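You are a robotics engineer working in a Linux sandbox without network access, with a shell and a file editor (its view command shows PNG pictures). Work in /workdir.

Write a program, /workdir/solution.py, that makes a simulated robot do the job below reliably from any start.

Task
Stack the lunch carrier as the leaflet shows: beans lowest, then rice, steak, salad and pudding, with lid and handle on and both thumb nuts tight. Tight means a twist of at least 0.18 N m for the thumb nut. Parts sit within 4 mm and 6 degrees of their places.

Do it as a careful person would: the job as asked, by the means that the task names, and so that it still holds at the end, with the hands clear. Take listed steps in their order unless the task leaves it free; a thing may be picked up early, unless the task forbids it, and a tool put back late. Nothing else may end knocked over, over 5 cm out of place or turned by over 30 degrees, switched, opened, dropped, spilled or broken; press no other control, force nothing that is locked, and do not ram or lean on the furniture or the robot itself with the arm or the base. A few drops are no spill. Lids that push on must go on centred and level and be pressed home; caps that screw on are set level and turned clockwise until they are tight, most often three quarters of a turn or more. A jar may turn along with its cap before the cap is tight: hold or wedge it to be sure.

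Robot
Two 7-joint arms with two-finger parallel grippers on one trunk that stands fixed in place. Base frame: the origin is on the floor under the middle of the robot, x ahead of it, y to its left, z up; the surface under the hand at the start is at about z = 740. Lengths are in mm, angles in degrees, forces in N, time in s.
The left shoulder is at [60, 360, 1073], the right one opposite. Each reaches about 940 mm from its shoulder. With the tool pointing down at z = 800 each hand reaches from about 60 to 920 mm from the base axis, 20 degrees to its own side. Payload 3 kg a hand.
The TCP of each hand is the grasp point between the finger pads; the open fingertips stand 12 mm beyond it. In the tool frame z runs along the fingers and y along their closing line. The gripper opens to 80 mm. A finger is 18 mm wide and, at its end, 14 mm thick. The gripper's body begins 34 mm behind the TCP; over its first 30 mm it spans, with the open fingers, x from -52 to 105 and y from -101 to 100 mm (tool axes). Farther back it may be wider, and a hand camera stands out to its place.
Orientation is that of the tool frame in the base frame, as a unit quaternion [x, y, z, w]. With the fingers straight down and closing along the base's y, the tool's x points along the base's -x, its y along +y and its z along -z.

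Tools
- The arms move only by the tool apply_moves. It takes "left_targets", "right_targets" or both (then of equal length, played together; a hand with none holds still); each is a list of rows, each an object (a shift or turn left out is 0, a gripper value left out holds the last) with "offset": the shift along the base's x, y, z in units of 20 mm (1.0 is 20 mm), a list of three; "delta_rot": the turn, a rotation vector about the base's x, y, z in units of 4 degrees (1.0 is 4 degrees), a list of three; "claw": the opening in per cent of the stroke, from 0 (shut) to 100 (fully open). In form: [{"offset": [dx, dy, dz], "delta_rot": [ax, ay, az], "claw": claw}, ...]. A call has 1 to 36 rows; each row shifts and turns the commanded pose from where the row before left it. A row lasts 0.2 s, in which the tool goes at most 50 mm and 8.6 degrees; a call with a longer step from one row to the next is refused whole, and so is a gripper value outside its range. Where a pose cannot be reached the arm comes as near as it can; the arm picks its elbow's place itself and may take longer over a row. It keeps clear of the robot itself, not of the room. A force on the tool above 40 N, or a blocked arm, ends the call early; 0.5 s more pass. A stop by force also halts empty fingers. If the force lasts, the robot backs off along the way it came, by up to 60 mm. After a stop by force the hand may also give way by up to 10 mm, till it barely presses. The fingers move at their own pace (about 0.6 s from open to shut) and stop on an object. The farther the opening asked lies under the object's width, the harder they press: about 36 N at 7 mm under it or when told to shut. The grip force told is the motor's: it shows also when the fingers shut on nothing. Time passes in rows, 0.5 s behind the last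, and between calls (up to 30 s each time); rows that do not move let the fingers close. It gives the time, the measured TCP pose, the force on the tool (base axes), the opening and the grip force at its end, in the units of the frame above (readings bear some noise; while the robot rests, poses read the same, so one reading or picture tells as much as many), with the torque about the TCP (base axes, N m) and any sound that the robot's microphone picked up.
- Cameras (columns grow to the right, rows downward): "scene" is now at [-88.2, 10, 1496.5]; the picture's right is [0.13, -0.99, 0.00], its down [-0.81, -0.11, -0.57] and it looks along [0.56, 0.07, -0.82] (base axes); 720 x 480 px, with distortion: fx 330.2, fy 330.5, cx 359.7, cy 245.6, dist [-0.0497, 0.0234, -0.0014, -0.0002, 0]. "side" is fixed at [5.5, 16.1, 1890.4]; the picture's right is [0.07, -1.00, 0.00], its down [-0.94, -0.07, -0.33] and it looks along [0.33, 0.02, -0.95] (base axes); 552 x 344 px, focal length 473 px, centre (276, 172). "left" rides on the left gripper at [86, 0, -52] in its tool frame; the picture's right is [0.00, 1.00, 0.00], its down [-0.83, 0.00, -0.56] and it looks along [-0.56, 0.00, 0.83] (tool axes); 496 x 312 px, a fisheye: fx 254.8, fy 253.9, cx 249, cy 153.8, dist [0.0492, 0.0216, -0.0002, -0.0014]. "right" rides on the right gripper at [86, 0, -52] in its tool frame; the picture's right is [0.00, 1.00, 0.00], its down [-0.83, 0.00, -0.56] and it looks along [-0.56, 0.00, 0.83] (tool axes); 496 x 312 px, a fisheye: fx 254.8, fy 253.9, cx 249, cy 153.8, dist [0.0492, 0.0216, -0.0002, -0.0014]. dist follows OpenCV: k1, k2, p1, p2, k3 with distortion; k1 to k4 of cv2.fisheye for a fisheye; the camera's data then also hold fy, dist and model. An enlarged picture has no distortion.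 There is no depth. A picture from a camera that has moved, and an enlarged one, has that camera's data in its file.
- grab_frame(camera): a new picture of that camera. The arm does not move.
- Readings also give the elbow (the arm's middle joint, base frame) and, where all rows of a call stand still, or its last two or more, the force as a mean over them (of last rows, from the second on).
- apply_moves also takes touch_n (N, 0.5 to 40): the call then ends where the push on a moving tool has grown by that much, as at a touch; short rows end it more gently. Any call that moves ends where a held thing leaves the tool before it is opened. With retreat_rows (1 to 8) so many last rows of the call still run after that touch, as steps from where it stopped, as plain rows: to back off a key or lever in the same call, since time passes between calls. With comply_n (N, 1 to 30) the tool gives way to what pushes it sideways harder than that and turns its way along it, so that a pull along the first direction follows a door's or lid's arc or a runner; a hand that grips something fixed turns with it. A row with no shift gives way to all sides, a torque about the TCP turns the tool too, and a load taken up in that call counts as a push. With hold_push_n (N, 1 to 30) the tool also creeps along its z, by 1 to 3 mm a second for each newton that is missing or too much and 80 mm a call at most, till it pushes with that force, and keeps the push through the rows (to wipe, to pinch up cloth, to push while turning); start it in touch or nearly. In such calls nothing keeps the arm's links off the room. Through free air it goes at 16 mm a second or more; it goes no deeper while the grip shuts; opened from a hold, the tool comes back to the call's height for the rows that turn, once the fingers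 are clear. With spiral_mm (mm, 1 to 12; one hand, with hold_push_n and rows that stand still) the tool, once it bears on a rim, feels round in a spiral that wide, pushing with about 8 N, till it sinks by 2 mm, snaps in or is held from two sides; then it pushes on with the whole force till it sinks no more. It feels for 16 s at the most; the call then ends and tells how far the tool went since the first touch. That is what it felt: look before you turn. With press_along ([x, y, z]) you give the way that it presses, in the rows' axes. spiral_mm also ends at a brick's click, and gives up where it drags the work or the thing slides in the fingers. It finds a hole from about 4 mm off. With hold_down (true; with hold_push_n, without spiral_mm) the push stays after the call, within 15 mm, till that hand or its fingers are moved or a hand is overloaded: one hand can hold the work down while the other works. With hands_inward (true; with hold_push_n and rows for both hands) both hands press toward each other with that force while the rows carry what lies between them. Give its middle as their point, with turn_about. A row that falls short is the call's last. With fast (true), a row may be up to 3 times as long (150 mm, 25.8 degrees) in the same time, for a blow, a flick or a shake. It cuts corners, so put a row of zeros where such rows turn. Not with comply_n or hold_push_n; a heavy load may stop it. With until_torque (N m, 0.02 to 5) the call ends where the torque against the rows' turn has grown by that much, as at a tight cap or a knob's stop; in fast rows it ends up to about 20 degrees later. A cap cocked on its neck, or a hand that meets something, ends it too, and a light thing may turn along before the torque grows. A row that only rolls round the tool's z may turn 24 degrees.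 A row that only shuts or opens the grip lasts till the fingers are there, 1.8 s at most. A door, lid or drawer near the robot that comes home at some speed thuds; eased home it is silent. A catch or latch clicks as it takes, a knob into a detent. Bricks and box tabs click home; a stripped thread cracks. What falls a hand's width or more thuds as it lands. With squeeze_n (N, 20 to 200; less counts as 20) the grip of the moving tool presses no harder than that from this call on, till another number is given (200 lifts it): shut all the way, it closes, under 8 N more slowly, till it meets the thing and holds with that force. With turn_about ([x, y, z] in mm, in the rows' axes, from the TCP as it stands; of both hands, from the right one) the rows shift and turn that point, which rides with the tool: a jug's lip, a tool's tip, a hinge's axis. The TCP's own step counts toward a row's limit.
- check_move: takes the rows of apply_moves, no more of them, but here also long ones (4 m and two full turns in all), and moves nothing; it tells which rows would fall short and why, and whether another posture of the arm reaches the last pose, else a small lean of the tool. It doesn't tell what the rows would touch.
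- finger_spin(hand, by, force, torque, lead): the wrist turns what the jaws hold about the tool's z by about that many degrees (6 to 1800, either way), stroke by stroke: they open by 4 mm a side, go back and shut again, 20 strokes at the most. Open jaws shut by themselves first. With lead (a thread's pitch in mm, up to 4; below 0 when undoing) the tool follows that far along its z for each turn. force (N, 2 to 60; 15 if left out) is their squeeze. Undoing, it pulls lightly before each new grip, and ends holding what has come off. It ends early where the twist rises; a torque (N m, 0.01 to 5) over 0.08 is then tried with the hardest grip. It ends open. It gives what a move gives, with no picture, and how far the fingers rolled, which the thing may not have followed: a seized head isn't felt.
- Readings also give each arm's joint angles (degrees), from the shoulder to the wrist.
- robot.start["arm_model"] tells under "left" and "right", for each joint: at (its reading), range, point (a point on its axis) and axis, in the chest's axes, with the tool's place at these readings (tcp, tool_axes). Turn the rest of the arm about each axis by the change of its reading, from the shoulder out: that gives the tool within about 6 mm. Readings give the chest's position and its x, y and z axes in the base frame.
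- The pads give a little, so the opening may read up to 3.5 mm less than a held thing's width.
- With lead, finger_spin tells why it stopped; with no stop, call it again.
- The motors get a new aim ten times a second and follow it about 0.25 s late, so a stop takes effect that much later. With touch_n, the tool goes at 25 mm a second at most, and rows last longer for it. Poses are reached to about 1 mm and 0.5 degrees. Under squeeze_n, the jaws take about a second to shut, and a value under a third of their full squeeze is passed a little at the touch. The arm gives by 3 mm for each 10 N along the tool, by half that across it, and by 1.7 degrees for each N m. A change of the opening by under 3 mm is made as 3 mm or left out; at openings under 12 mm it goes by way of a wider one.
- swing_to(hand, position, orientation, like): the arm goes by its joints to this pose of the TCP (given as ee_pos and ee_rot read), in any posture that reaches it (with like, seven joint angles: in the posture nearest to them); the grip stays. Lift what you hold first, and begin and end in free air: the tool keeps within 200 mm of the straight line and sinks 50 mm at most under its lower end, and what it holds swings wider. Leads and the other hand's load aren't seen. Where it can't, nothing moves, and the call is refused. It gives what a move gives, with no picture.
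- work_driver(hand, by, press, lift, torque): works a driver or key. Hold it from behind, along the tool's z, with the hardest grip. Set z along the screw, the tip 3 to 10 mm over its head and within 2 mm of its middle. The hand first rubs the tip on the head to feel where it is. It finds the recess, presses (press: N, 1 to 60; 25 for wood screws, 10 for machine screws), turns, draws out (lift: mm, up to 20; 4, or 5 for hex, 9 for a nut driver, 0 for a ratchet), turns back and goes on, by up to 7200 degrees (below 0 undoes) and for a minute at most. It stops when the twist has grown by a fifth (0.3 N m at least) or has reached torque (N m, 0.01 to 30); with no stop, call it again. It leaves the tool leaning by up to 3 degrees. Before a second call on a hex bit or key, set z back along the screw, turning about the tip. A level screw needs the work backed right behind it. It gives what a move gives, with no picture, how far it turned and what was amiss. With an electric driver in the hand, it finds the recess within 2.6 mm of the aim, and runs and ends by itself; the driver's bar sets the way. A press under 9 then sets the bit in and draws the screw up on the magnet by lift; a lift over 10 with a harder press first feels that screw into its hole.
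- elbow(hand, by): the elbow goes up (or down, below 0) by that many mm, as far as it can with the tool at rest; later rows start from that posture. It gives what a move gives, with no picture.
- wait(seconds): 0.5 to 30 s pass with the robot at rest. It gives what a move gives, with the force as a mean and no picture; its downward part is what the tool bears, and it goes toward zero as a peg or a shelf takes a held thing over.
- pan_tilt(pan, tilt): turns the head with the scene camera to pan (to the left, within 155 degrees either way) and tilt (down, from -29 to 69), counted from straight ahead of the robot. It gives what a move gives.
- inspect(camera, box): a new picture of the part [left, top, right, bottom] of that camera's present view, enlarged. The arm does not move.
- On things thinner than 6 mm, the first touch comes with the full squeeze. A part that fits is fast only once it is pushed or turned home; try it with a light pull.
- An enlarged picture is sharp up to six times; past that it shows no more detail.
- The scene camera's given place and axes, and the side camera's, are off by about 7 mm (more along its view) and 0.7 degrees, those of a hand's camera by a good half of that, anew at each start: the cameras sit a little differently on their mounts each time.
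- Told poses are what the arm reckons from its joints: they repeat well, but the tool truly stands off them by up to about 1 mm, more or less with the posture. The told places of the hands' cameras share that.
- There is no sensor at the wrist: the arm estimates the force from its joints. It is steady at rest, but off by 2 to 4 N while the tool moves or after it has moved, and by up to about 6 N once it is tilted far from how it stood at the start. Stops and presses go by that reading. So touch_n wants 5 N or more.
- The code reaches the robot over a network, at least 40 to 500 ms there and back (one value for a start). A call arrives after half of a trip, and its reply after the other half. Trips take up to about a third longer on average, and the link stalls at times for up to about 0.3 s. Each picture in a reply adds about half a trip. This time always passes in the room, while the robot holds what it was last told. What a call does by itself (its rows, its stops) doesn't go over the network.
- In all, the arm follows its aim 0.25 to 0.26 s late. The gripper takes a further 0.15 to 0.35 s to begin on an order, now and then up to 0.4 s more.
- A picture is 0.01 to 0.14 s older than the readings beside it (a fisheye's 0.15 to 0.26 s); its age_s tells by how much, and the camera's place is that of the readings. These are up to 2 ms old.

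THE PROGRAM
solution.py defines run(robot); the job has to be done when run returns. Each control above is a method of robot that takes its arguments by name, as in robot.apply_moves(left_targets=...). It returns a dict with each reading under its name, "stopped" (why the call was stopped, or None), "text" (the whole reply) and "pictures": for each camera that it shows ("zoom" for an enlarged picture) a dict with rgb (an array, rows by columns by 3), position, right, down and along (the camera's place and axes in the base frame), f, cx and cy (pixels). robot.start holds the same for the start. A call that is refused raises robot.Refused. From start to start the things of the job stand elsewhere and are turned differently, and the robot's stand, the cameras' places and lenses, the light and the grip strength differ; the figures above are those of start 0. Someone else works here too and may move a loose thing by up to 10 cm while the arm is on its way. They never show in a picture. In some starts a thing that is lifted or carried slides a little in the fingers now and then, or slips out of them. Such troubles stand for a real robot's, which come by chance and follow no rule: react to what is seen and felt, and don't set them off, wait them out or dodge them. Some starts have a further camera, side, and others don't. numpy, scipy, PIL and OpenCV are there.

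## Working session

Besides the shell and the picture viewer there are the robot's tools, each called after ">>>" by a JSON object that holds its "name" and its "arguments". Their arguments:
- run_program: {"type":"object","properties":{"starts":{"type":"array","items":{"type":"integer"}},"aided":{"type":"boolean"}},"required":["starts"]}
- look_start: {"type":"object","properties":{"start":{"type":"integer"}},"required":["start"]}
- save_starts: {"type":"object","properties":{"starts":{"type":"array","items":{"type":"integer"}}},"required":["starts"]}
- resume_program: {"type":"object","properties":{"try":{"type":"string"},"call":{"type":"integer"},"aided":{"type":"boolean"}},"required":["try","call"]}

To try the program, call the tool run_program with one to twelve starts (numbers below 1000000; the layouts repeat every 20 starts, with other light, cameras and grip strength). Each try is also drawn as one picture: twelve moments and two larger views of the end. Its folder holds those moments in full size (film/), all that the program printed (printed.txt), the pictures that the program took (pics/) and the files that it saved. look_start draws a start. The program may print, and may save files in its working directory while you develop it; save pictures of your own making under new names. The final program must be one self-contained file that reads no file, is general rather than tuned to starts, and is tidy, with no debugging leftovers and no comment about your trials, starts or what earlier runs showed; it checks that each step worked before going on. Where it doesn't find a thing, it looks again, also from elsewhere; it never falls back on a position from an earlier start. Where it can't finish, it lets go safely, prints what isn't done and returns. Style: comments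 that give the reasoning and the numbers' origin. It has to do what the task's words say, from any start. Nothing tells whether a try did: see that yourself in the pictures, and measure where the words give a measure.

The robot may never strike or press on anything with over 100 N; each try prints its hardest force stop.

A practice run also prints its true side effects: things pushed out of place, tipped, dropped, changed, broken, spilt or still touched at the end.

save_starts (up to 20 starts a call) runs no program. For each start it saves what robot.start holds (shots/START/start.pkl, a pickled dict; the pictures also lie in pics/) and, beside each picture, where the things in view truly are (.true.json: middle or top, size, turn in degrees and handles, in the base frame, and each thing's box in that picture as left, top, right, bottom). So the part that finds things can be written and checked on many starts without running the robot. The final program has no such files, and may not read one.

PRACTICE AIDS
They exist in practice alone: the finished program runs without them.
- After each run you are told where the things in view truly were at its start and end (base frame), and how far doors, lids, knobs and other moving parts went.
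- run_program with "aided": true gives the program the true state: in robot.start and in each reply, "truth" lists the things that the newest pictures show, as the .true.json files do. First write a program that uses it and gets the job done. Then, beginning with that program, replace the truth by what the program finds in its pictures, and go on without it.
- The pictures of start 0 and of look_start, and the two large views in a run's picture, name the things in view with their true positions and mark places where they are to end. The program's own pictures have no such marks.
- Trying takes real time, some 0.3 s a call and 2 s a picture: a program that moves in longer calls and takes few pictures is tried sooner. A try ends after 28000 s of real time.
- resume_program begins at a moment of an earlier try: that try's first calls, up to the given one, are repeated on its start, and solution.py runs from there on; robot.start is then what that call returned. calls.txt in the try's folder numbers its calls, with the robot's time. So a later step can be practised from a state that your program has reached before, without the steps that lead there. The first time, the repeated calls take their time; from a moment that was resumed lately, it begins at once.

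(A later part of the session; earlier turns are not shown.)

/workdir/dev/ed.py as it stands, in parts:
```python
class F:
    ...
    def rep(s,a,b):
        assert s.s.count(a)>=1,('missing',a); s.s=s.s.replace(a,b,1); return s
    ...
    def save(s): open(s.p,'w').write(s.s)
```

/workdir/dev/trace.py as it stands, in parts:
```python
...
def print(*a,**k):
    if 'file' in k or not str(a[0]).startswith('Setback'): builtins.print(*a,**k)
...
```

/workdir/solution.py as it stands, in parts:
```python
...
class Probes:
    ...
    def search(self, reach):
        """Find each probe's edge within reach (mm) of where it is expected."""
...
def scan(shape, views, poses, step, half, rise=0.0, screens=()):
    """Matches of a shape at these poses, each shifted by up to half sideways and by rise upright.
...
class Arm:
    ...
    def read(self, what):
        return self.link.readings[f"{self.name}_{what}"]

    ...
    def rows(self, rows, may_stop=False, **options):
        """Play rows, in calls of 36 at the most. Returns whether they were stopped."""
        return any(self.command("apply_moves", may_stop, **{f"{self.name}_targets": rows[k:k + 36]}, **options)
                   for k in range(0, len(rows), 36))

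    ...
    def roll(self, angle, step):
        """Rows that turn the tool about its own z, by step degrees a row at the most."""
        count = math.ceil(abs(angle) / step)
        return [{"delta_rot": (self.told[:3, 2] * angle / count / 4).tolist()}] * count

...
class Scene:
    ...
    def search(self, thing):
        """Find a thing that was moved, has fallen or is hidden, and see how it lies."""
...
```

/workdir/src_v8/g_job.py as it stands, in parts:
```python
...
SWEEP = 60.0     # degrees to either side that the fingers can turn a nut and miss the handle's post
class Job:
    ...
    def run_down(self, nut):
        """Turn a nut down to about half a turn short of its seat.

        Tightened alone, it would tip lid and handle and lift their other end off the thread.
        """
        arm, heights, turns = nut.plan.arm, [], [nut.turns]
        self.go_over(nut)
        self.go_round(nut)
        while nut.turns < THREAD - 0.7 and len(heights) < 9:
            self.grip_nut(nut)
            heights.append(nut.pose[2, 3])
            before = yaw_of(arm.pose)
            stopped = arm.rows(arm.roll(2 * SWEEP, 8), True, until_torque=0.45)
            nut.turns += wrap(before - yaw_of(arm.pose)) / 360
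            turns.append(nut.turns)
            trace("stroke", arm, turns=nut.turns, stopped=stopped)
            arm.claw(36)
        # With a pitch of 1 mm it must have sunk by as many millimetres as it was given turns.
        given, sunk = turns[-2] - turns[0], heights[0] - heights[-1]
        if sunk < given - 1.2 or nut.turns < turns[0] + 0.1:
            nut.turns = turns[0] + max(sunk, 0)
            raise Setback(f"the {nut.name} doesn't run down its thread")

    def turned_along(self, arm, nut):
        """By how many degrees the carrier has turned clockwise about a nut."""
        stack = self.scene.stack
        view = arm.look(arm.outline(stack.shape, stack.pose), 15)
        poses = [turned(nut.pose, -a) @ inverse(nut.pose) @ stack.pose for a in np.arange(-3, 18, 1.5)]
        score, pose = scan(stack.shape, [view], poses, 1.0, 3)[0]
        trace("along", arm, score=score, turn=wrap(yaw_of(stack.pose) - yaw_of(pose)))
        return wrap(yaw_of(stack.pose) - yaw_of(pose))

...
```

>>> {"name": "run_program", "arguments": {"starts": [66], "aided": true}}

```text
start 66: the program ran to its end; ended at 144 s after 61 calls; force stops 0; side effects: none; picture: runs/034_start66/film.png
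truly, at the start (base frame, mm): carrier frame middle [501.0, 20.0, 862.0], turned -85.0 degrees; bean pan middle [632.0, 467.0, 761.0], turned 111.0 degrees; rice pan middle [735.0, -31.0, 761.0], turned -128.0 degrees; steak pan middle [380.0, 258.0, 761.0], turned 162.0 degrees; salad pan middle [446.0, 448.0, 761.0], turned 91.0 degrees; pudding pan middle [564.0, 229.0, 761.0], turned -78.0 degrees; carrier lid middle [605.0, -247.0, 752.0], turned 68.0 degrees; carrying handle middle [335.0, 44.0, 762.0], turned -36.0 degrees; thumb nut middle [472.0, -291.0, 747.0], turned 118.0 degrees; thumb nut middle [343.0, -186.0, 747.0], turned 145.0 degrees; carrier leaflet middle [842.0, 337.0, 873.0], turned -89.0 degrees
truly, at the end (base frame, mm): carrier frame middle [462.0, -52.0, 864.0], turned -36.0 degrees; bean pan middle [632.0, 467.0, 761.0], turned 111.0 degrees; rice pan middle [735.0, -31.0, 761.0], turned -128.0 degrees; steak pan middle [380.0, 258.0, 761.0], turned 162.0 degrees; salad pan middle [446.0, 448.0, 761.0], turned 91.0 degrees; pudding pan middle [564.0, 229.0, 761.0], turned -78.0 degrees; carrier lid middle [605.0, -247.0, 752.0], turned 68.0 degrees; carrying handle middle [335.0, 44.0, 762.0], turned -36.0 degrees; thumb nut middle [472.0, -291.0, 747.0], turned 118.0 degrees; thumb nut middle [343.0, -186.0, 747.0], turned 145.0 degrees
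```

```bash
cd /workdir && cp sol_v8.py solution.py && cmp solution.py runs/032_start63/solution.py && echo restored
```

```text
restored
```

```bash
cd /workdir && export OMP_NUM_THREADS=1; python3 - <<'E'
import cv2,glob,numpy as np,os,json
tiles=[]
for k in range(57,69):
    P=sorted(glob.glob(f'runs/032_start{k}/pics/*_zoom.png'),key=lambda f:int(os.path.basename(f).split('_')[0]))
    a=cv2.imread(f'runs/032_start{k}/film.png')[600:,20:620]
    m=(a[...,0]>200)&(a[...,1]<60)&(a[...,2]>200); ys,xs=np.nonzero(m)
    last=cv2.imread(sorted(glob.glob(f'runs/032_start{k}/film/*.png'))[-1]); s=last.shape[1]/600
    cx,cy=int((xs.min()+xs.max())/2*s),int((ys.min()+ys.max())/2*s)
    t=cv2.resize(last[cy-65:cy+65,cx-52:cx+52],(240,300),interpolation=cv2.INTER_CUBIC); cv2.putText(t,str(k),(4,24),0,.8,(0,0,255),2); tiles.append(t)
cv2.imwrite('pics/ends.png',np.vstack([np.hstack(tiles[:6]),np.hstack(tiles[6:])]))
E
python3 - <<'E'
import ast,re
src=open('/workdir/solution.py').read(); tree=ast.parse(src)
for fn in [n for n in ast.walk(tree) if isinstance(n,ast.FunctionDef)]:
    st={n.id for n in ast.walk(fn) if isinstance(n,ast.Name) and isinstance(n.ctx,ast.Store)}
    ld={n.id for n in ast.walk(fn) if isinstance(n,ast.Name) and isinstance(n.ctx,ast.Load)}
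    if st-ld-{'_'}: print('unused local',fn.name,st-ld-{'_'})
for n in ast.walk(tree):
    if isinstance(n,(ast.FunctionDef,ast.ClassDef)) and len(re.findall(r'\b'+n.name+r'\b',src))<2: print('unused def',n.name)
print([l for l in src.split('\n') if re.search(r'trace|truth|open\(|pickle|trial|debug|TODO|\bstarts\b|\bruns\b',l)])
print([l.strip() for l in src.split('\n') if 'print(' in l])
E
python3 - <<'E'
import math
E={57:[(445,96,-87),(445,94,93),(444,95,-87),(445,96,-87),(445,95,-87),(445,96,-87),(446,96,93),(445,96,-87)],
58:[(446,-31,41),(447,-30,41),(446,-30,-139),(447,-31,-139),(446,-31,-139),(447,-31,-139),(446,-32,41),(446,-32,-140)],
59:[(486,125,-91),(486,125,-91),(486,125,89),(486,125,90),(486,125,89),(485,125,-91),(485,125,-91),(485,126,-91)],
60:[(335,-21,164),(336,-22,164),(334,-21,-16),(335,-21,-16),(335,-22,164),(334,-22,-16),(334,-22,164),(334,-22,-16)],
61:[(512,-48,-104),(512,-47,76),(512,-49,76),(511,-48,76),(512,-47,-104),(512,-49,76),(512,-49,-104),(512,-49,-104)],
62:[(453,100,-91),(453,100,-91),(454,101,-91),(454,101,-91),(453,100,89),(454,100,-91),(454,100,-91),(454,100,89)],
63:[(642,16,85),(644,16,-95),(642,16,-95),(643,16,85),(643,16,-95),(643,16,-94),(643,16,-94),(643,16,-94)],
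64:[(469,85,-101),(469,85,79),(469,85,-102),(469,85,-101),(470,86,79),(470,86,-101),(470,86,78),(470,84,-101)],
65:[(345,98,52),(345,98,-128),(345,98,51),(346,97,51),(345,98,-128),(345,99,-128),(345,99,51),(345,99,-129)],
66:[(501,18,-90),(500,18,90),(500,18,-89),(500,18,90),(501,17,91),(501,17,-89),(502,17,90),(502,17,-90)],
67:[(595,47,-177),(596,47,3),(595,48,3),(596,48,-177),(595,47,-177),(595,48,3),(595,48,3),(596,48,3)],
68:[(453,50,-89),(452,50,-89),(453,49,91),(453,50,-88),(452,51,-89),(453,51,-89),(452,51,-89),(452,50,-89)]}
print('worst mm',max(math.dist(p[:2],v[0][:2]) for v in E.values() for p in v),'worst deg',max(abs((p[2]-v[0][2]+90)%180-90) for v in E.values() for p in v))
E
```

```text
unused local run_down {'stopped'}
unused local turned_along {'score'}
['    """0 where a margin is ample, rising to 1 as it runs out, and inf beyond."""']
['print("Setback:", setback)', 'print("Done." if self.done else "Not done: " + "; ".join(undone))']
worst mm 2.0 worst deg 1
```

View /workdir/pics/ends.png

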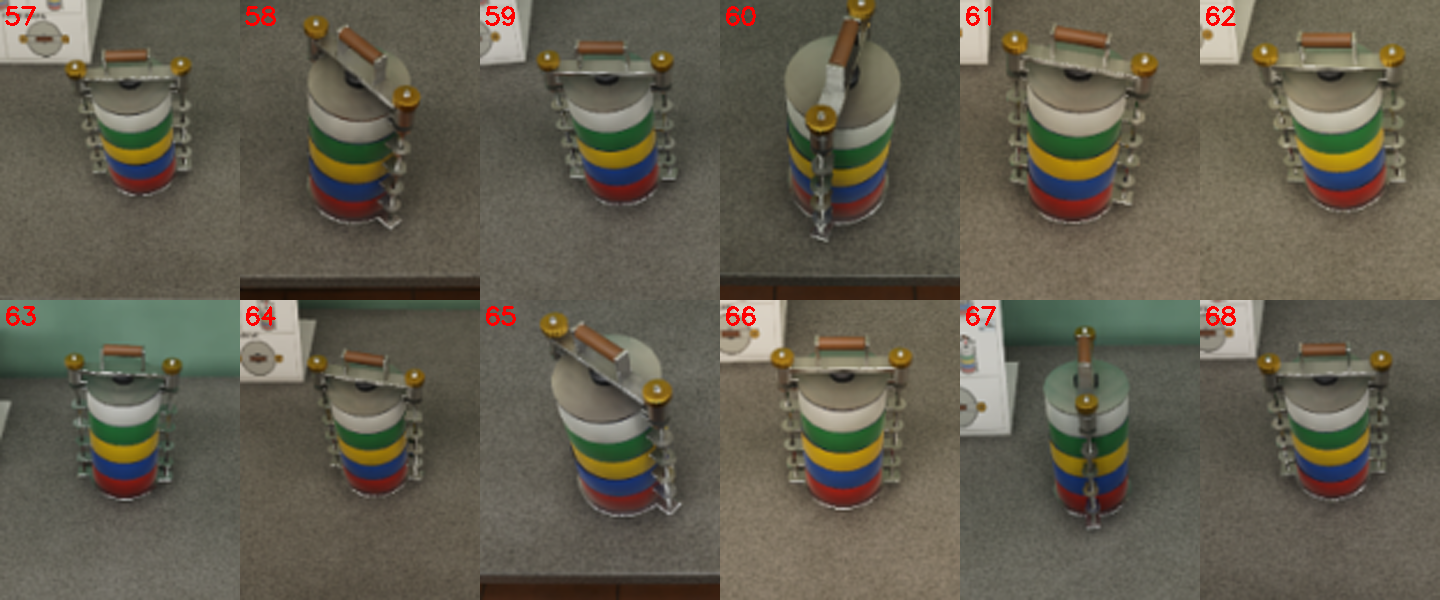

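```bash
cd /workdir && export OMP_NUM_THREADS=1; (SRC=src timeout 400 python3 dev/replay.py 032_start57 > /tmp/r57.txt 2>&1 &); SRC=src timeout 400 python3 dev/replay.py 032_start64 > /tmp/r64.txt 2>&1; sleep 2; for k in 57 64; do echo == $k; tail -6 runs/032_start${k}r/trace.txt | cut -c1-250; done
```

```text
== 57
125 t0/105 rod r frame share 0.91 hole 0.96 ear 0.00  off [1.9, -0.18, 0.28] at [445.5, 95.38, 739.37] yaw 93.15 tilt 0.0
126 t0/106 rod r frame share 0.55 hole 0.67 ear 0.00  off [1.94, 0.31, 0.17] at [445.55, 95.88, 739.26] yaw 93.15 tilt 0.0
126 t0/106 rods r  at [445.52, 95.63, 739.32] yaw 93.18
131 t0/106 located r steak pan share 0.91 hole 1.00 ear 1.00  at [386.67, 290.05, 739.61] yaw 116.74 tilt 0.03
133 t0/106 located r steak pan share 0.83 hole 1.00 ear 1.00  at [386.26, 289.28, 739.43] yaw 116.83 tilt 0.1
MISMATCH at call 137 inspect but ['apply_moves', 'apply_moves', 'apply_moves', 'apply_moves', 'swing_to', 'swing_to', 'swing_to']
== 64
242 t0/138 rod r frame share 0.67 hole 0.58 ear 0.00  off [1.03, 0.47, 0.53] at [473.83, 84.72, 739.96] yaw 81.7 tilt 0.0
242 t0/138 rods r  at [473.98, 85.34, 739.88] yaw 81.65
248 t0/139 located r lid share 0.99 hole 1.00 ear 1.00  at [439.16, -326.62, 739.04] yaw 33.48 tilt 0.02
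250 t0/139 located r lid share 0.99 hole 1.00 ear 0.97  at [438.6, -326.99, 737.94] yaw 33.44 tilt 0.07
254 t0/139 held r lid share 0.93 hole 0.83 ear 0.92  slid [-0.61, 0.04, 0.68, 0.15, 0.15, 0.23] at [439.9, -327.26, 800.58] yaw 33.44 tilt 0.15
MISMATCH at call 259 inspect but ['apply_moves', 'swing_to', 'apply_moves', 'swing_to', 'swing_to', 'swing_to', 'pan_tilt']
```

```bash
cd /workdir && sed -n 60,115p solution.py; cat dev/strip.py
```

```text
    return np.asarray(points, float) @ pose[:3, :3].T + pose[:3, 3]


def placed(poses, points):
    """The points, carried by each of many poses: poses by points by 3."""
    return np.asarray(points, float) @ np.swapaxes(poses[..., :3, :3], -1, -2) + poses[..., None, :3, 3]


def inverse(pose):
    return np.linalg.inv(pose)


def yaw_of(pose):
    return math.degrees(math.atan2(pose[1, 0], pose[0, 0]))


def tilt_of(pose):
    """The angle between a pose's z and the upright."""
    return math.degrees(math.acos(np.clip(pose[2, 2], -1, 1)))


def lean_of(tool):
    """The angle by which the fingers are off pointing straight down."""
    return 180 - tilt_of(tool)


def wrap(angle, period=360.0):
    return (angle + period / 2) % period - period / 2


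def unit(vectors):
    return vectors / np.maximum(np.linalg.norm(vectors, axis=-1, keepdims=True), 1e-9)


def dot(a, b):
    return np.sum(a * b, axis=-1)


def step_between(a, b):
    """Shift and rotation vector, in the base's axes, that lead from pose a to pose b."""
    turn = Rotation.from_matrix(b[:3, :3] @ a[:3, :3].T).as_rotvec(degrees=True)
    return b[:3, 3] - a[:3, 3], turn


def apart(a, b):
    """The distance between two poses on the table's plane."""
    return float(np.linalg.norm(a[:2, 3] - b[:2, 3]))


# --------------------------------------------------------------------------------------------
# The carrier's parts, as measured in enlarged pictures. Each has its origin in the middle of
# its underside, z up and its holes along x.
# --------------------------------------------------------------------------------------------

ROD = 70.0       # from the carrier's middle to each rod, and so to each hole
TIP = 244.0      # height of the rods' tips
import ast,glob
s=''.join(open(f).read() for f in sorted(glob.glob('/workdir/src/*.py')))
drop=set()
for n in ast.walk(ast.parse(s)):
    if isinstance(n,ast.Expr) and isinstance(n.value,ast.Call) and getattr(n.value.func,'id','')=='trace': drop|=set(range(n.lineno,n.end_lineno+1))
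import re
out='\n'.join(l for k,l in enumerate(s.split('\n'),1) if k not in drop)
print(re.sub(r'\n{4,}','\n\n\n',out).rstrip())
```

```bash
cd /workdir && export OMP_NUM_THREADS=1; (SRC=src timeout 500 python3 dev/replay.py 032_start57 136 > /tmp/r57.txt 2>&1 &); SRC=src timeout 500 python3 dev/replay.py 032_start64 258 > /tmp/r64.txt 2>&1; sleep 2; echo == 57; awk '$1>133 || /MISM/' runs/032_start57r/trace.txt | head -32 | cut -c1-220; echo == 64; awk '$1>254 || /MISM/' runs/032_start64r/trace.txt | grep -v "rod \|stack \|rods\|checkp" | cut -c1-220 | head -50
```

```text
== 57
136 t0/111 setback the steak pan slipped out of the fingers  
== 64
MISMATCH at call 259 apply_moves but ['apply_moves', 'swing_to', 'apply_moves', 'swing_to', 'swing_to', 'swing_to', 'pan_tilt']
```

```bash
cd /workdir && export OMP_NUM_THREADS=1; SRC=src timeout 500 python3 dev/replay.py 032_start64 257 > /tmp/r64.txt 2>&1; echo == 57; awk '$1>133 || /MISM/' runs/032_start57r/trace.txt | head -32 | cut -c1-220; echo == 64; awk '$1>254 || /MISM/' runs/032_start64r/trace.txt | grep -v "rod \|stack \|rods\|checkp" | cut -c1-220 | head -50
```

```text
== 57
136 t0/111 setback the steak pan slipped out of the fingers  
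158 t0/153 examined l steak pan views 3 share 0.81 ear 0.97 e 1118  place [369.6, 288.4, 757.09]
158 t0/158 plan r steak pan strain 0.48 lean 0 
163 t0/158 stack r frame share 0.86 hole 0.90 ear 0.82  at [443.54, 95.59, 740.15] yaw 93.12 tilt 0.33
167 t0/158 rod r frame share 0.89 hole 0.97 ear 0.00  off [2.09, 0.03, 0.23] at [445.63, 95.62, 739.32] yaw 93.12 tilt 0.0
168 t0/158 rod r frame share 0.39 hole 0.73 ear 0.00  off [2.18, 0.13, 0.05] at [445.72, 95.72, 739.14] yaw 93.12 tilt 0.0
168 t0/158 setback a rod's tip can't be made out  
168 t0/159 plan r steak pan strain 0.43 lean 0 
173 t0/159 stack r frame share 0.88 hole 0.83 ear 0.89  at [443.35, 95.67, 739.95] yaw 93.13 tilt 0.34
177 t0/159 rod r frame share 0.94 hole 1.00 ear 0.00  off [2.11, 0.06, 0.35] at [445.46, 95.74, 739.44] yaw 93.13 tilt 0.0
178 t0/159 rod r frame share 0.86 hole 1.00 ear 0.00  off [2.08, -0.08, -0.02] at [445.43, 95.59, 739.08] yaw 93.13 tilt 0.0
178 t0/159 rods r  at [445.45, 95.66, 739.26] yaw 93.12
183 t0/160 located r steak pan share 0.86 hole 1.00 ear 0.97  at [370.97, 289.34, 739.27] yaw 129.66 tilt 0.07
185 t0/160 located r steak pan share 0.12 hole 0.21 ear 0.08  at [368.84, 294.32, 738.5] yaw 128.34 tilt 0.07
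185 t0/160 setback the steak pan is not where it was  
207 t0/211 examined l steak pan views 3 share 0.82 ear 0.95 e 1168  place [322.8, 349.6, 757.09]
207 t0/214 plan l steak pan strain 2.17 lean 10 
212 t0/214 stack l frame share 0.87 hole 0.91 ear 0.99  at [442.15, 95.46, 738.98] yaw 93.46 tilt 0.32
216 t0/214 rod l frame share 0.93 hole 0.98 ear 0.00  off [1.52, -0.21, 0.02] at [443.67, 95.25, 739.11] yaw 93.46 tilt 0.0
217 t0/214 rod l frame share 0.87 hole 1.00 ear 0.00  off [1.14, -0.46, -0.29] at [443.28, 94.99, 738.8] yaw 93.46 tilt 0.0
217 t0/214 rods l  at [443.48, 95.12, 738.96] yaw 93.3
222 t0/215 located l steak pan share 0.87 hole 1.00 ear 0.99  at [318.85, 349.97, 739.54] yaw 128.75 tilt 0.06
224 t0/215 located l steak pan share 0.87 hole 1.00 ear 1.00  at [319.26, 350.01, 739.38] yaw 128.77 tilt 0.08
228 t0/216 held l steak pan share 0.67 hole 1.00 ear 0.95  slid [0.33, 0.78, 0.3, 0.02, -0.37, 0.39] at [326.1, 351.57, 800.45] yaw 128.42 tilt 0.3
234 t0/219 frame l frame share 0.80 hole 0.50 ear 0.94  n 272.0 at [441.74, 95.2, 738.83] yaw 93.42 tilt 0.32
236 t0/221 held l steak pan share 0.81 hole 0.77 ear 0.88  slid [-5.84, -0.3, 3.89, -1.02, 3.31, 5.61] at [442.63, 97.97, 960.37] yaw 87.53 tilt 3.26
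236 t0/221 aligned l miss 7.84
238 t0/221 held l steak pan share 0.79 hole 0.72 ear 0.84  slid [0.01, -0.07, 0.02, -0.02, -0.07, 0.01] at [443.66, 94.99, 959.65] yaw 93.2 tilt 0.39
238 t0/221 aligned l miss 0.49
240 t0/221 held l steak pan share 0.74 hole 0.61 ear 0.76  slid [0.07, -0.01, 0.17, 0.09, -0.02, -0.16] at [443.28, 95.38, 943.85] yaw 93.37 tilt 0.13
240 t0/221 entered l off [[-0.33, 0.31, -9.23], [-0.15, 0.32, -8.99]] shift [0.0, 0.0]
242 t0/221 held l steak pan share 0.75 hole 0.85 ear 0.94  slid [-0.03, 0.07, -0.2, 0.32, 0.13, 0.34] at [443.08, 95.63, 822.36] yaw 93.07 tilt 0.36
== 64
MISMATCH at call 259 apply_moves but ['apply_moves', 'swing_to', 'apply_moves', 'swing_to', 'swing_to', 'swing_to', 'pan_tilt']
```

```bash
cd /workdir && python3 - <<'E'
import sys; sys.path.insert(0,'dev')
from ed import F
f=F('src/g_job.py')
f.rep("            stopped = arm.rows(arm.roll(2 * SWEEP, 8), True, until_torque=0.45)\n","            arm.rows(arm.roll(2 * SWEEP, 8), True, until_torque=0.45)\n")
f.rep("turns=nut.turns, stopped=stopped)","turns=nut.turns)")
f.rep("        score, pose = scan(stack.shape, [view], poses, 1.0, 3)[0]\n","        pose = scan(stack.shape, [view], poses, 1.0, 3)[0][1]\n")
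f.rep("arm, score=score, turn=","arm, turn=")
f.save()
E
./build.sh; diff sol_v8.py solution.py; cp solution.py sol_v9.py
```

```text
1864c1864
<             stopped = arm.rows(arm.roll(2 * SWEEP, 8), True, until_torque=0.45)
---
>             arm.rows(arm.roll(2 * SWEEP, 8), True, until_torque=0.45)
1879c1879
<         score, pose = scan(stack.shape, [view], poses, 1.0, 3)[0]
---
>         pose = scan(stack.shape, [view], poses, 1.0, 3)[0][1]
```

>>> {"name": "run_program", "arguments": {"starts": [69,70,71,72,73,74,75,76,77,78]}}

```text
start 69: the program ran to its end; ended at 1633 s after 974 calls; force stops 0; side effects: none; picture: runs/035_start69/film.png
truly, at the start (base frame, mm): carrier frame middle [688.0, 52.0, 862.0], turned 177.0 degrees; bean pan middle [649.0, 512.0, 761.0], turned -42.0 degrees; rice pan middle [786.0, -130.0, 761.0], turned 112.0 degrees; steak pan middle [567.0, 283.0, 761.0], turned -96.0 degrees; salad pan middle [459.0, 502.0, 761.0], turned 72.0 degrees; pudding pan middle [724.0, 259.0, 761.0], turned -75.0 degrees; carrier lid middle [778.0, -388.0, 752.0], turned 128.0 degrees; carrying handle middle [477.0, -237.0, 762.0], turned 169.0 degrees; thumb nut middle [508.0, -25.0, 747.0], turned -165.0 degrees; thumb nut middle [602.0, -182.0, 747.0], turned -41.0 degrees
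truly, at the end (base frame, mm): carrier frame middle [691.0, 52.0, 862.0], turned 175.0 degrees; bean pan middle [690.0, 52.0, 768.0], turned -5.0 degrees; rice pan middle [690.0, 52.0, 806.0], turned 175.0 degrees; steak pan middle [691.0, 52.0, 844.0], turned 174.0 degrees; salad pan middle [691.0, 52.0, 882.0], turned -5.0 degrees; pudding pan middle [692.0, 52.0, 920.0], turned -5.0 degrees; carrier lid middle [692.0, 52.0, 947.0], turned 175.0 degrees; carrying handle middle [690.0, 53.0, 980.0], turned 175.0 degrees; thumb nut middle [621.0, 58.0, 972.0], turned -141.0 degrees; thumb nut middle [760.0, 45.0, 971.0], turned 96.0 degrees
Setback: a rod's tip can't be made out
Setback: the rice pan is not where it was
Setback: the salad pan slipped out of the fingers
Done.

start 70: the program ran to its end; ended at 1276 s after 904 calls; force stops 0; side effects: none; picture: runs/035_start70/film.png
truly, at the start (base frame, mm): carrier frame middle [497.0, -37.0, 862.0], turned 178.0 degrees; bean pan middle [614.0, 331.0, 761.0], turned -53.0 degrees; rice pan middle [702.0, -149.0, 761.0], turned -63.0 degrees; steak pan middle [427.0, 149.0, 761.0], turned -64.0 degrees; salad pan middle [443.0, 372.0, 761.0], turned -89.0 degrees; pudding pan middle [622.0, 140.0, 761.0], turned 5.0 degrees; carrier lid middle [510.0, -316.0, 752.0], turned 78.0 degrees; carrying handle middle [726.0, -433.0, 762.0], turned 153.0 degrees; thumb nut middle [597.0, -537.0, 747.0], turned 76.0 degrees; thumb nut middle [483.0, -166.0, 747.0], turned -26.0 degrees
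truly, at the end (base frame, mm): carrier frame middle [497.0, -37.0, 862.0], turned 177.0 degrees; bean pan middle [498.0, -37.0, 768.0], turned -3.0 degrees; rice pan middle [497.0, -38.0, 806.0], turned -3.0 degrees; steak pan middle [497.0, -36.0, 844.0], turned -3.0 degrees; salad pan middle [497.0, -38.0, 882.0], turned 177.0 degrees; pudding pan middle [496.0, -38.0, 920.0], turned -3.0 degrees; carrier lid middle [497.0, -37.0, 947.0], turned 177.0 degrees; carrying handle middle [496.0, -37.0, 980.0], turned 177.0 degrees; thumb nut middle [427.0, -34.0, 971.0], turned -105.0 degrees; thumb nut middle [567.0, -40.0, 972.0], turned -90.0 degrees
Setback: the second thumb nut slipped out of the fingers
Done.

start 71: the program ran to its end; ended at 1734 s after 1041 calls; force stops 0; side effects: none; picture: runs/035_start71/film.png
truly, at the start (base frame, mm): carrier frame middle [457.0, -119.0, 862.0], turned -158.0 degrees; bean pan middle [686.0, 377.0, 761.0], turned -20.0 degrees; rice pan middle [701.0, -121.0, 761.0], turned 142.0 degrees; steak pan middle [450.0, 123.0, 761.0], turned -67.0 degrees; salad pan middle [444.0, 335.0, 761.0], turned -52.0 degrees; pudding pan middle [637.0, 183.0, 761.0], turned -78.0 degrees; carrier lid middle [635.0, -543.0, 752.0], turned 172.0 degrees; carrying handle middle [491.0, -247.0, 762.0], turned 174.0 degrees; thumb nut middle [559.0, -368.0, 747.0], turned -62.0 degrees; thumb nut middle [701.0, -267.0, 747.0], turned -175.0 degrees
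truly, at the end (base frame, mm): carrier frame middle [457.0, -120.0, 862.0], turned -158.0 degrees; bean pan middle [458.0, -120.0, 768.0], turned -158.0 degrees; rice pan middle [457.0, -121.0, 806.0], turned -158.0 degrees; steak pan middle [457.0, -121.0, 844.0], turned -158.0 degrees; salad pan middle [457.0, -121.0, 882.0], turned -158.0 degrees; pudding pan middle [457.0, -120.0, 920.0], turned -158.0 degrees; carrier lid middle [457.0, -121.0, 947.0], turned -158.0 degrees; carrying handle middle [457.0, -121.0, 980.0], turned -158.0 degrees; thumb nut middle [522.0, -94.0, 972.0], turned 30.0 degrees; thumb nut middle [392.0, -146.0, 971.0], turned -28.0 degrees
Setback: the first thumb nut slipped out of the fingers
Done.

start 72: the program ran to its end; ended at 1456 s after 960 calls; force stops 0; side effects: none; picture: runs/035_start72/film.png
truly, at the start (base frame, mm): carrier frame middle [593.0, -62.0, 862.0], turned 151.0 degrees; bean pan middle [549.0, 416.0, 761.0], turned -35.0 degrees; rice pan middle [523.0, -251.0, 761.0], turned 89.0 degrees; steak pan middle [354.0, 91.0, 761.0], turned -68.0 degrees; salad pan middle [322.0, 342.0, 761.0], turned 154.0 degrees; pudding pan middle [557.0, 146.0, 761.0], turned -66.0 degrees; carrier lid middle [490.0, -486.0, 752.0], turned 23.0 degrees; carrying handle middle [356.0, -148.0, 762.0], turned -77.0 degrees; thumb nut middle [265.0, -206.0, 747.0], turned 137.0 degrees; thumb nut middle [268.0, -347.0, 747.0], turned 136.0 degrees; carrier leaflet middle [767.0, 300.0, 873.0], turned -90.0 degrees
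truly, at the end (base frame, mm): carrier frame middle [594.0, -64.0, 862.0], turned 147.0 degrees; bean pan middle [594.0, -63.0, 768.0], turned -33.0 degrees; rice pan middle [595.0, -63.0, 806.0], turned 148.0 degrees; steak pan middle [594.0, -63.0, 844.0], turned -33.0 degrees; salad pan middle [594.0, -63.0, 882.0], turned 148.0 degrees; pudding pan middle [595.0, -63.0, 920.0], turned -33.0 degrees; carrier lid middle [594.0, -63.0, 947.0], turned 147.0 degrees; carrying handle middle [595.0, -63.0, 980.0], turned -33.0 degrees; thumb nut middle [535.0, -26.0, 972.0], turned -147.0 degrees; thumb nut middle [653.0, -101.0, 971.0], turned 29.0 degrees
Setback: the bean pan slipped out of the fingers
Setback: the lid slipped out of the fingers
Done.

start 73: the program ran to its end; ended at 1618 s after 941 calls; force stops 0; side effects: none; picture: runs/035_start73/film.png
truly, at the start (base frame, mm): carrier frame middle [471.0, -25.0, 862.0], turned 36.0 degrees; bean pan middle [544.0, 362.0, 761.0], turned -31.0 degrees; rice pan middle [688.0, -181.0, 761.0], turned -105.0 degrees; steak pan middle [379.0, 189.0, 761.0], turned -64.0 degrees; salad pan middle [359.0, 387.0, 761.0], turned -74.0 degrees; pudding pan middle [556.0, 189.0, 761.0], turned -58.0 degrees; carrier lid middle [643.0, -387.0, 752.0], turned -4.0 degrees; carrying handle middle [365.0, -396.0, 762.0], turned -80.0 degrees; thumb nut middle [434.0, -249.0, 747.0], turned 176.0 degrees; thumb nut middle [509.0, -266.0, 747.0], turned 126.0 degrees; carrier leaflet middle [772.0, 316.0, 873.0], turned -88.0 degrees
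truly, at the end (base frame, mm): carrier frame middle [471.0, -25.0, 862.0], turned 35.0 degrees; bean pan middle [470.0, -24.0, 768.0], turned -145.0 degrees; rice pan middle [471.0, -25.0, 806.0], turned -144.0 degrees; steak pan middle [471.0, -26.0, 844.0], turned -145.0 degrees; salad pan middle [471.0, -24.0, 882.0], turned -145.0 degrees; pudding pan middle [471.0, -25.0, 920.0], turned -144.0 degrees; carrier lid middle [471.0, -24.0, 947.0], turned 35.0 degrees; carrying handle middle [471.0, -24.0, 980.0], turned 35.0 degrees; thumb nut middle [528.0, 16.0, 971.0], turned -31.0 degrees; thumb nut middle [413.0, -66.0, 972.0], turned 160.0 degrees
Setback: the salad pan is not where it was
Done.

start 74: the program ran to its end; ended at 1357 s after 931 calls; force stops 0; side effects: none; picture: runs/035_start74/film.png
truly, at the start (base frame, mm): carrier frame middle [740.0, 39.0, 862.0], turned -170.0 degrees; bean pan middle [651.0, 462.0, 761.0], turned -105.0 degrees; rice pan middle [608.0, -118.0, 761.0], turned 170.0 degrees; steak pan middle [403.0, 196.0, 761.0], turned 82.0 degrees; salad pan middle [436.0, 476.0, 761.0], turned -125.0 degrees; pudding pan middle [627.0, 231.0, 761.0], turned 42.0 degrees; carrier lid middle [598.0, -364.0, 752.0], turned 103.0 degrees; carrying handle middle [393.0, -1.0, 762.0], turned 46.0 degrees; thumb nut middle [468.0, -192.0, 747.0], turned 172.0 degrees; thumb nut middle [394.0, -169.0, 747.0], turned -151.0 degrees; carrier leaflet middle [873.0, 378.0, 873.0], turned -84.0 degrees
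truly, at the end (base frame, mm): carrier frame middle [727.0, 49.0, 862.0], turned 64.0 degrees; bean pan middle [727.0, 50.0, 768.0], turned -116.0 degrees; rice pan middle [727.0, 49.0, 806.0], turned 63.0 degrees; steak pan middle [727.0, 50.0, 844.0], turned -117.0 degrees; salad pan middle [727.0, 49.0, 882.0], turned 63.0 degrees; pudding pan middle [727.0, 49.0, 920.0], turned 63.0 degrees; carrier lid middle [728.0, 48.0, 947.0], turned 64.0 degrees; carrying handle middle [728.0, 48.0, 980.0], turned 63.0 degrees; thumb nut middle [758.0, 111.0, 972.0], turned -154.0 degrees; thumb nut middle [696.0, -14.0, 971.0], turned -23.0 degrees
Setback: the rice pan is not where it was
Done.

start 75: the program ran to its end; ended at 1264 s after 875 calls; force stops 0; side effects: none; picture: runs/035_start75/film.png
truly, at the start (base frame, mm): carrier frame middle [376.0, -258.0, 862.0], turned 104.0 degrees; bean pan middle [620.0, 350.0, 761.0], turned -52.0 degrees; rice pan middle [675.0, -236.0, 761.0], turned -92.0 degrees; steak pan middle [414.0, 116.0, 761.0], turned -37.0 degrees; salad pan middle [418.0, 331.0, 761.0], turned -16.0 degrees; pudding pan middle [649.0, 120.0, 761.0], turned -103.0 degrees; carrier lid middle [578.0, -401.0, 752.0], turned -2.0 degrees; carrying handle middle [442.0, -11.0, 762.0], turned -1.0 degrees; thumb nut middle [327.0, -396.0, 747.0], turned 170.0 degrees; thumb nut middle [538.0, -525.0, 747.0], turned 179.0 degrees
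truly, at the end (base frame, mm): carrier frame middle [453.0, -249.0, 862.0], turned 89.0 degrees; bean pan middle [453.0, -249.0, 768.0], turned -91.0 degrees; rice pan middle [453.0, -249.0, 806.0], turned -91.0 degrees; steak pan middle [453.0, -250.0, 844.0], turned -91.0 degrees; salad pan middle [453.0, -250.0, 882.0], turned 89.0 degrees; pudding pan middle [452.0, -250.0, 920.0], turned -92.0 degrees; carrier lid middle [453.0, -250.0, 946.0], turned 89.0 degrees; carrying handle middle [453.0, -249.0, 980.0], turned -91.0 degrees; thumb nut middle [451.0, -319.0, 971.0], turned -146.0 degrees; thumb nut middle [454.0, -179.0, 972.0], turned 172.0 degrees
Done.

start 76: the program ran to its end; ended at 1484 s after 962 calls; force stops 0; side effects: none; picture: runs/035_start76/film.png
truly, at the start (base frame, mm): carrier frame middle [490.0, 163.0, 862.0], turned -178.0 degrees; bean pan middle [530.0, 520.0, 761.0], turned -58.0 degrees; rice pan middle [655.0, 48.0, 761.0], turned 82.0 degrees; steak pan middle [370.0, 342.0, 761.0], turned -71.0 degrees; salad pan middle [372.0, 551.0, 761.0], turned -37.0 degrees; pudding pan middle [530.0, 340.0, 761.0], turned -60.0 degrees; carrier lid middle [638.0, -270.0, 752.0], turned -180.0 degrees; carrying handle middle [470.0, -57.0, 762.0], turned 4.0 degrees; thumb nut middle [330.0, -203.0, 747.0], turned 126.0 degrees; thumb nut middle [360.0, 96.0, 747.0], turned -26.0 degrees; carrier leaflet middle [771.0, 469.0, 873.0], turned -84.0 degrees
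truly, at the end (base frame, mm): carrier frame middle [490.0, 164.0, 862.0], turned 180.0 degrees; bean pan middle [490.0, 165.0, 768.0], turned -180.0 degrees; rice pan middle [489.0, 163.0, 806.0], turned 0.0 degrees; steak pan middle [490.0, 164.0, 844.0], turned 180.0 degrees; salad pan middle [490.0, 163.0, 882.0], turned -180.0 degrees; pudding pan middle [490.0, 164.0, 920.0], turned -180.0 degrees; carrier lid middle [490.0, 165.0, 946.0], turned 180.0 degrees; carrying handle middle [491.0, 165.0, 980.0], turned 0.0 degrees; thumb nut middle [560.0, 164.0, 971.0], turned -1.0 degrees; thumb nut middle [420.0, 164.0, 972.0], turned 158.0 degrees
Setback: the rice pan is not where it was
Setback: the pudding pan has shifted in the fingers
Done.

start 77: the program ran to its end; ended at 1261 s after 854 calls; force stops 0; side effects: none; picture: runs/035_start77/film.png
truly, at the start (base frame, mm): carrier frame middle [444.0, 96.0, 862.0], turned -87.0 degrees; bean pan middle [565.0, 519.0, 761.0], turned 118.0 degrees; rice pan middle [641.0, 83.0, 761.0], turned -22.0 degrees; steak pan middle [385.0, 290.0, 761.0], turned -63.0 degrees; salad pan middle [356.0, 497.0, 761.0], turned -102.0 degrees; pudding pan middle [519.0, 312.0, 761.0], turned -75.0 degrees; carrier lid middle [706.0, -254.0, 752.0], turned 12.0 degrees; carrying handle middle [437.0, -92.0, 762.0], turned -74.0 degrees; thumb nut middle [280.0, 65.0, 747.0], turned 49.0 degrees; thumb nut middle [438.0, -210.0, 747.0], turned -18.0 degrees; carrier leaflet middle [783.0, 423.0, 873.0], turned -90.0 degrees
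truly, at the end (base frame, mm): carrier frame middle [443.0, 96.0, 862.0], turned -89.0 degrees; bean pan middle [443.0, 95.0, 768.0], turned 90.0 degrees; rice pan middle [442.0, 95.0, 806.0], turned -89.0 degrees; steak pan middle [443.0, 95.0, 844.0], turned -89.0 degrees; salad pan middle [442.0, 96.0, 882.0], turned -89.0 degrees; pudding pan middle [442.0, 96.0, 920.0], turned -89.0 degrees; carrier lid middle [442.0, 96.0, 947.0], turned 91.0 degrees; carrying handle middle [442.0, 96.0, 980.0], turned -89.0 degrees; thumb nut middle [444.0, 26.0, 972.0], turned -11.0 degrees; thumb nut middle [442.0, 166.0, 971.0], turned 143.0 degrees
Done.

start 78: the program ran to its end; ended at 1279 s after 885 calls; force stops 0; side effects: none; picture: runs/035_start78/film.png
truly, at the start (base frame, mm): carrier frame middle [447.0, -31.0, 862.0], turned 46.0 degrees; bean pan middle [630.0, 480.0, 761.0], turned 170.0 degrees; rice pan middle [746.0, -6.0, 761.0], turned -63.0 degrees; steak pan middle [488.0, 209.0, 761.0], turned -71.0 degrees; salad pan middle [424.0, 513.0, 761.0], turned -147.0 degrees; pudding pan middle [628.0, 232.0, 761.0], turned -63.0 degrees; carrier lid middle [653.0, -315.0, 752.0], turned -46.0 degrees; carrying handle middle [673.0, -143.0, 762.0], turned 180.0 degrees; thumb nut middle [513.0, -321.0, 747.0], turned 143.0 degrees; thumb nut middle [416.0, -313.0, 747.0], turned -158.0 degrees; carrier leaflet middle [838.0, 371.0, 873.0], turned -91.0 degrees
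truly, at the end (base frame, mm): carrier frame middle [446.0, -31.0, 862.0], turned 42.0 degrees; bean pan middle [446.0, -31.0, 768.0], turned 42.0 degrees; rice pan middle [447.0, -32.0, 806.0], turned -138.0 degrees; steak pan middle [446.0, -31.0, 844.0], turned -138.0 degrees; salad pan middle [446.0, -32.0, 882.0], turned -138.0 degrees; pudding pan middle [446.0, -32.0, 920.0], turned -138.0 degrees; carrier lid middle [446.0, -32.0, 947.0], turned 42.0 degrees; carrying handle middle [446.0, -33.0, 980.0], turned -138.0 degrees; thumb nut middle [498.0, 16.0, 972.0], turned -174.0 degrees; thumb nut middle [394.0, -78.0, 971.0], turned -13.0 degrees
Setback: the lid is not where it was
Done.
```

```bash
cd /workdir && export OMP_NUM_THREADS=1; python3 - <<'E'
import cv2,glob,numpy as np
tiles=[]
for k in range(69,79):
    a=cv2.imread(f'runs/035_start{k}/film.png')[600:,20:620]
    m=(a[...,0]>200)&(a[...,1]<60)&(a[...,2]>200); ys,xs=np.nonzero(m)
    last=cv2.imread(sorted(glob.glob(f'runs/035_start{k}/film/*.png'))[-1]); s=last.shape[1]/600
    cx,cy=int((xs.min()+xs.max())/2*s),int((ys.min()+ys.max())/2*s)
    t=cv2.resize(last[cy-65:cy+65,cx-52:cx+52],(240,300),interpolation=cv2.INTER_CUBIC); cv2.putText(t,str(k),(4,24),0,.8,(0,0,255),2); tiles.append(t)
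cv2.imwrite('pics/ends2.png',np.vstack([np.hstack(tiles[:5]),np.hstack(tiles[5:])]))
E
cmp solution.py runs/035_start78/solution.py && echo "solution.py is the tested file"; cat runs/035_start*/printed.txt | sort | uniq -c
```

```text
solution.py is the tested file
     10 Done.
      1 Setback: a rod's tip can't be made out
      1 Setback: the bean pan slipped out of the fingers
      1 Setback: the first thumb nut slipped out of the fingers
      1 Setback: the lid is not where it was
      1 Setback: the lid slipped out of the fingers
      1 Setback: the pudding pan has shifted in the fingers
      3 Setback: the rice pan is not where it was
      1 Setback: the salad pan is not where it was
      1 Setback: the salad pan slipped out of the fingers
      1 Setback: the second thumb nut slipped out of the fingers
```

View /workdir/pics/ends2.png

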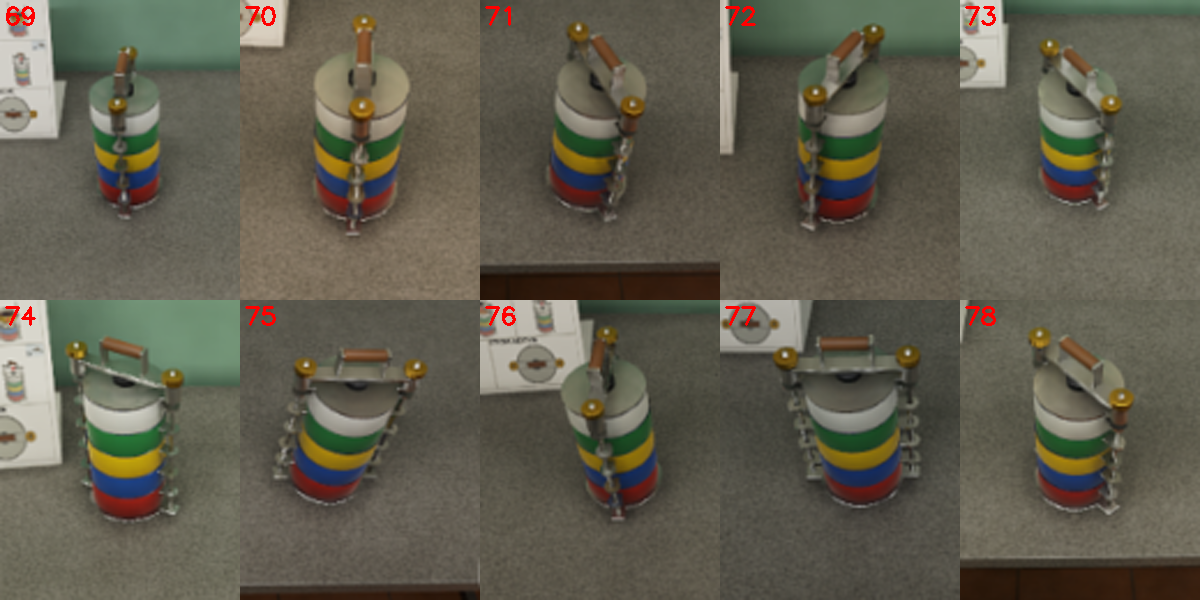

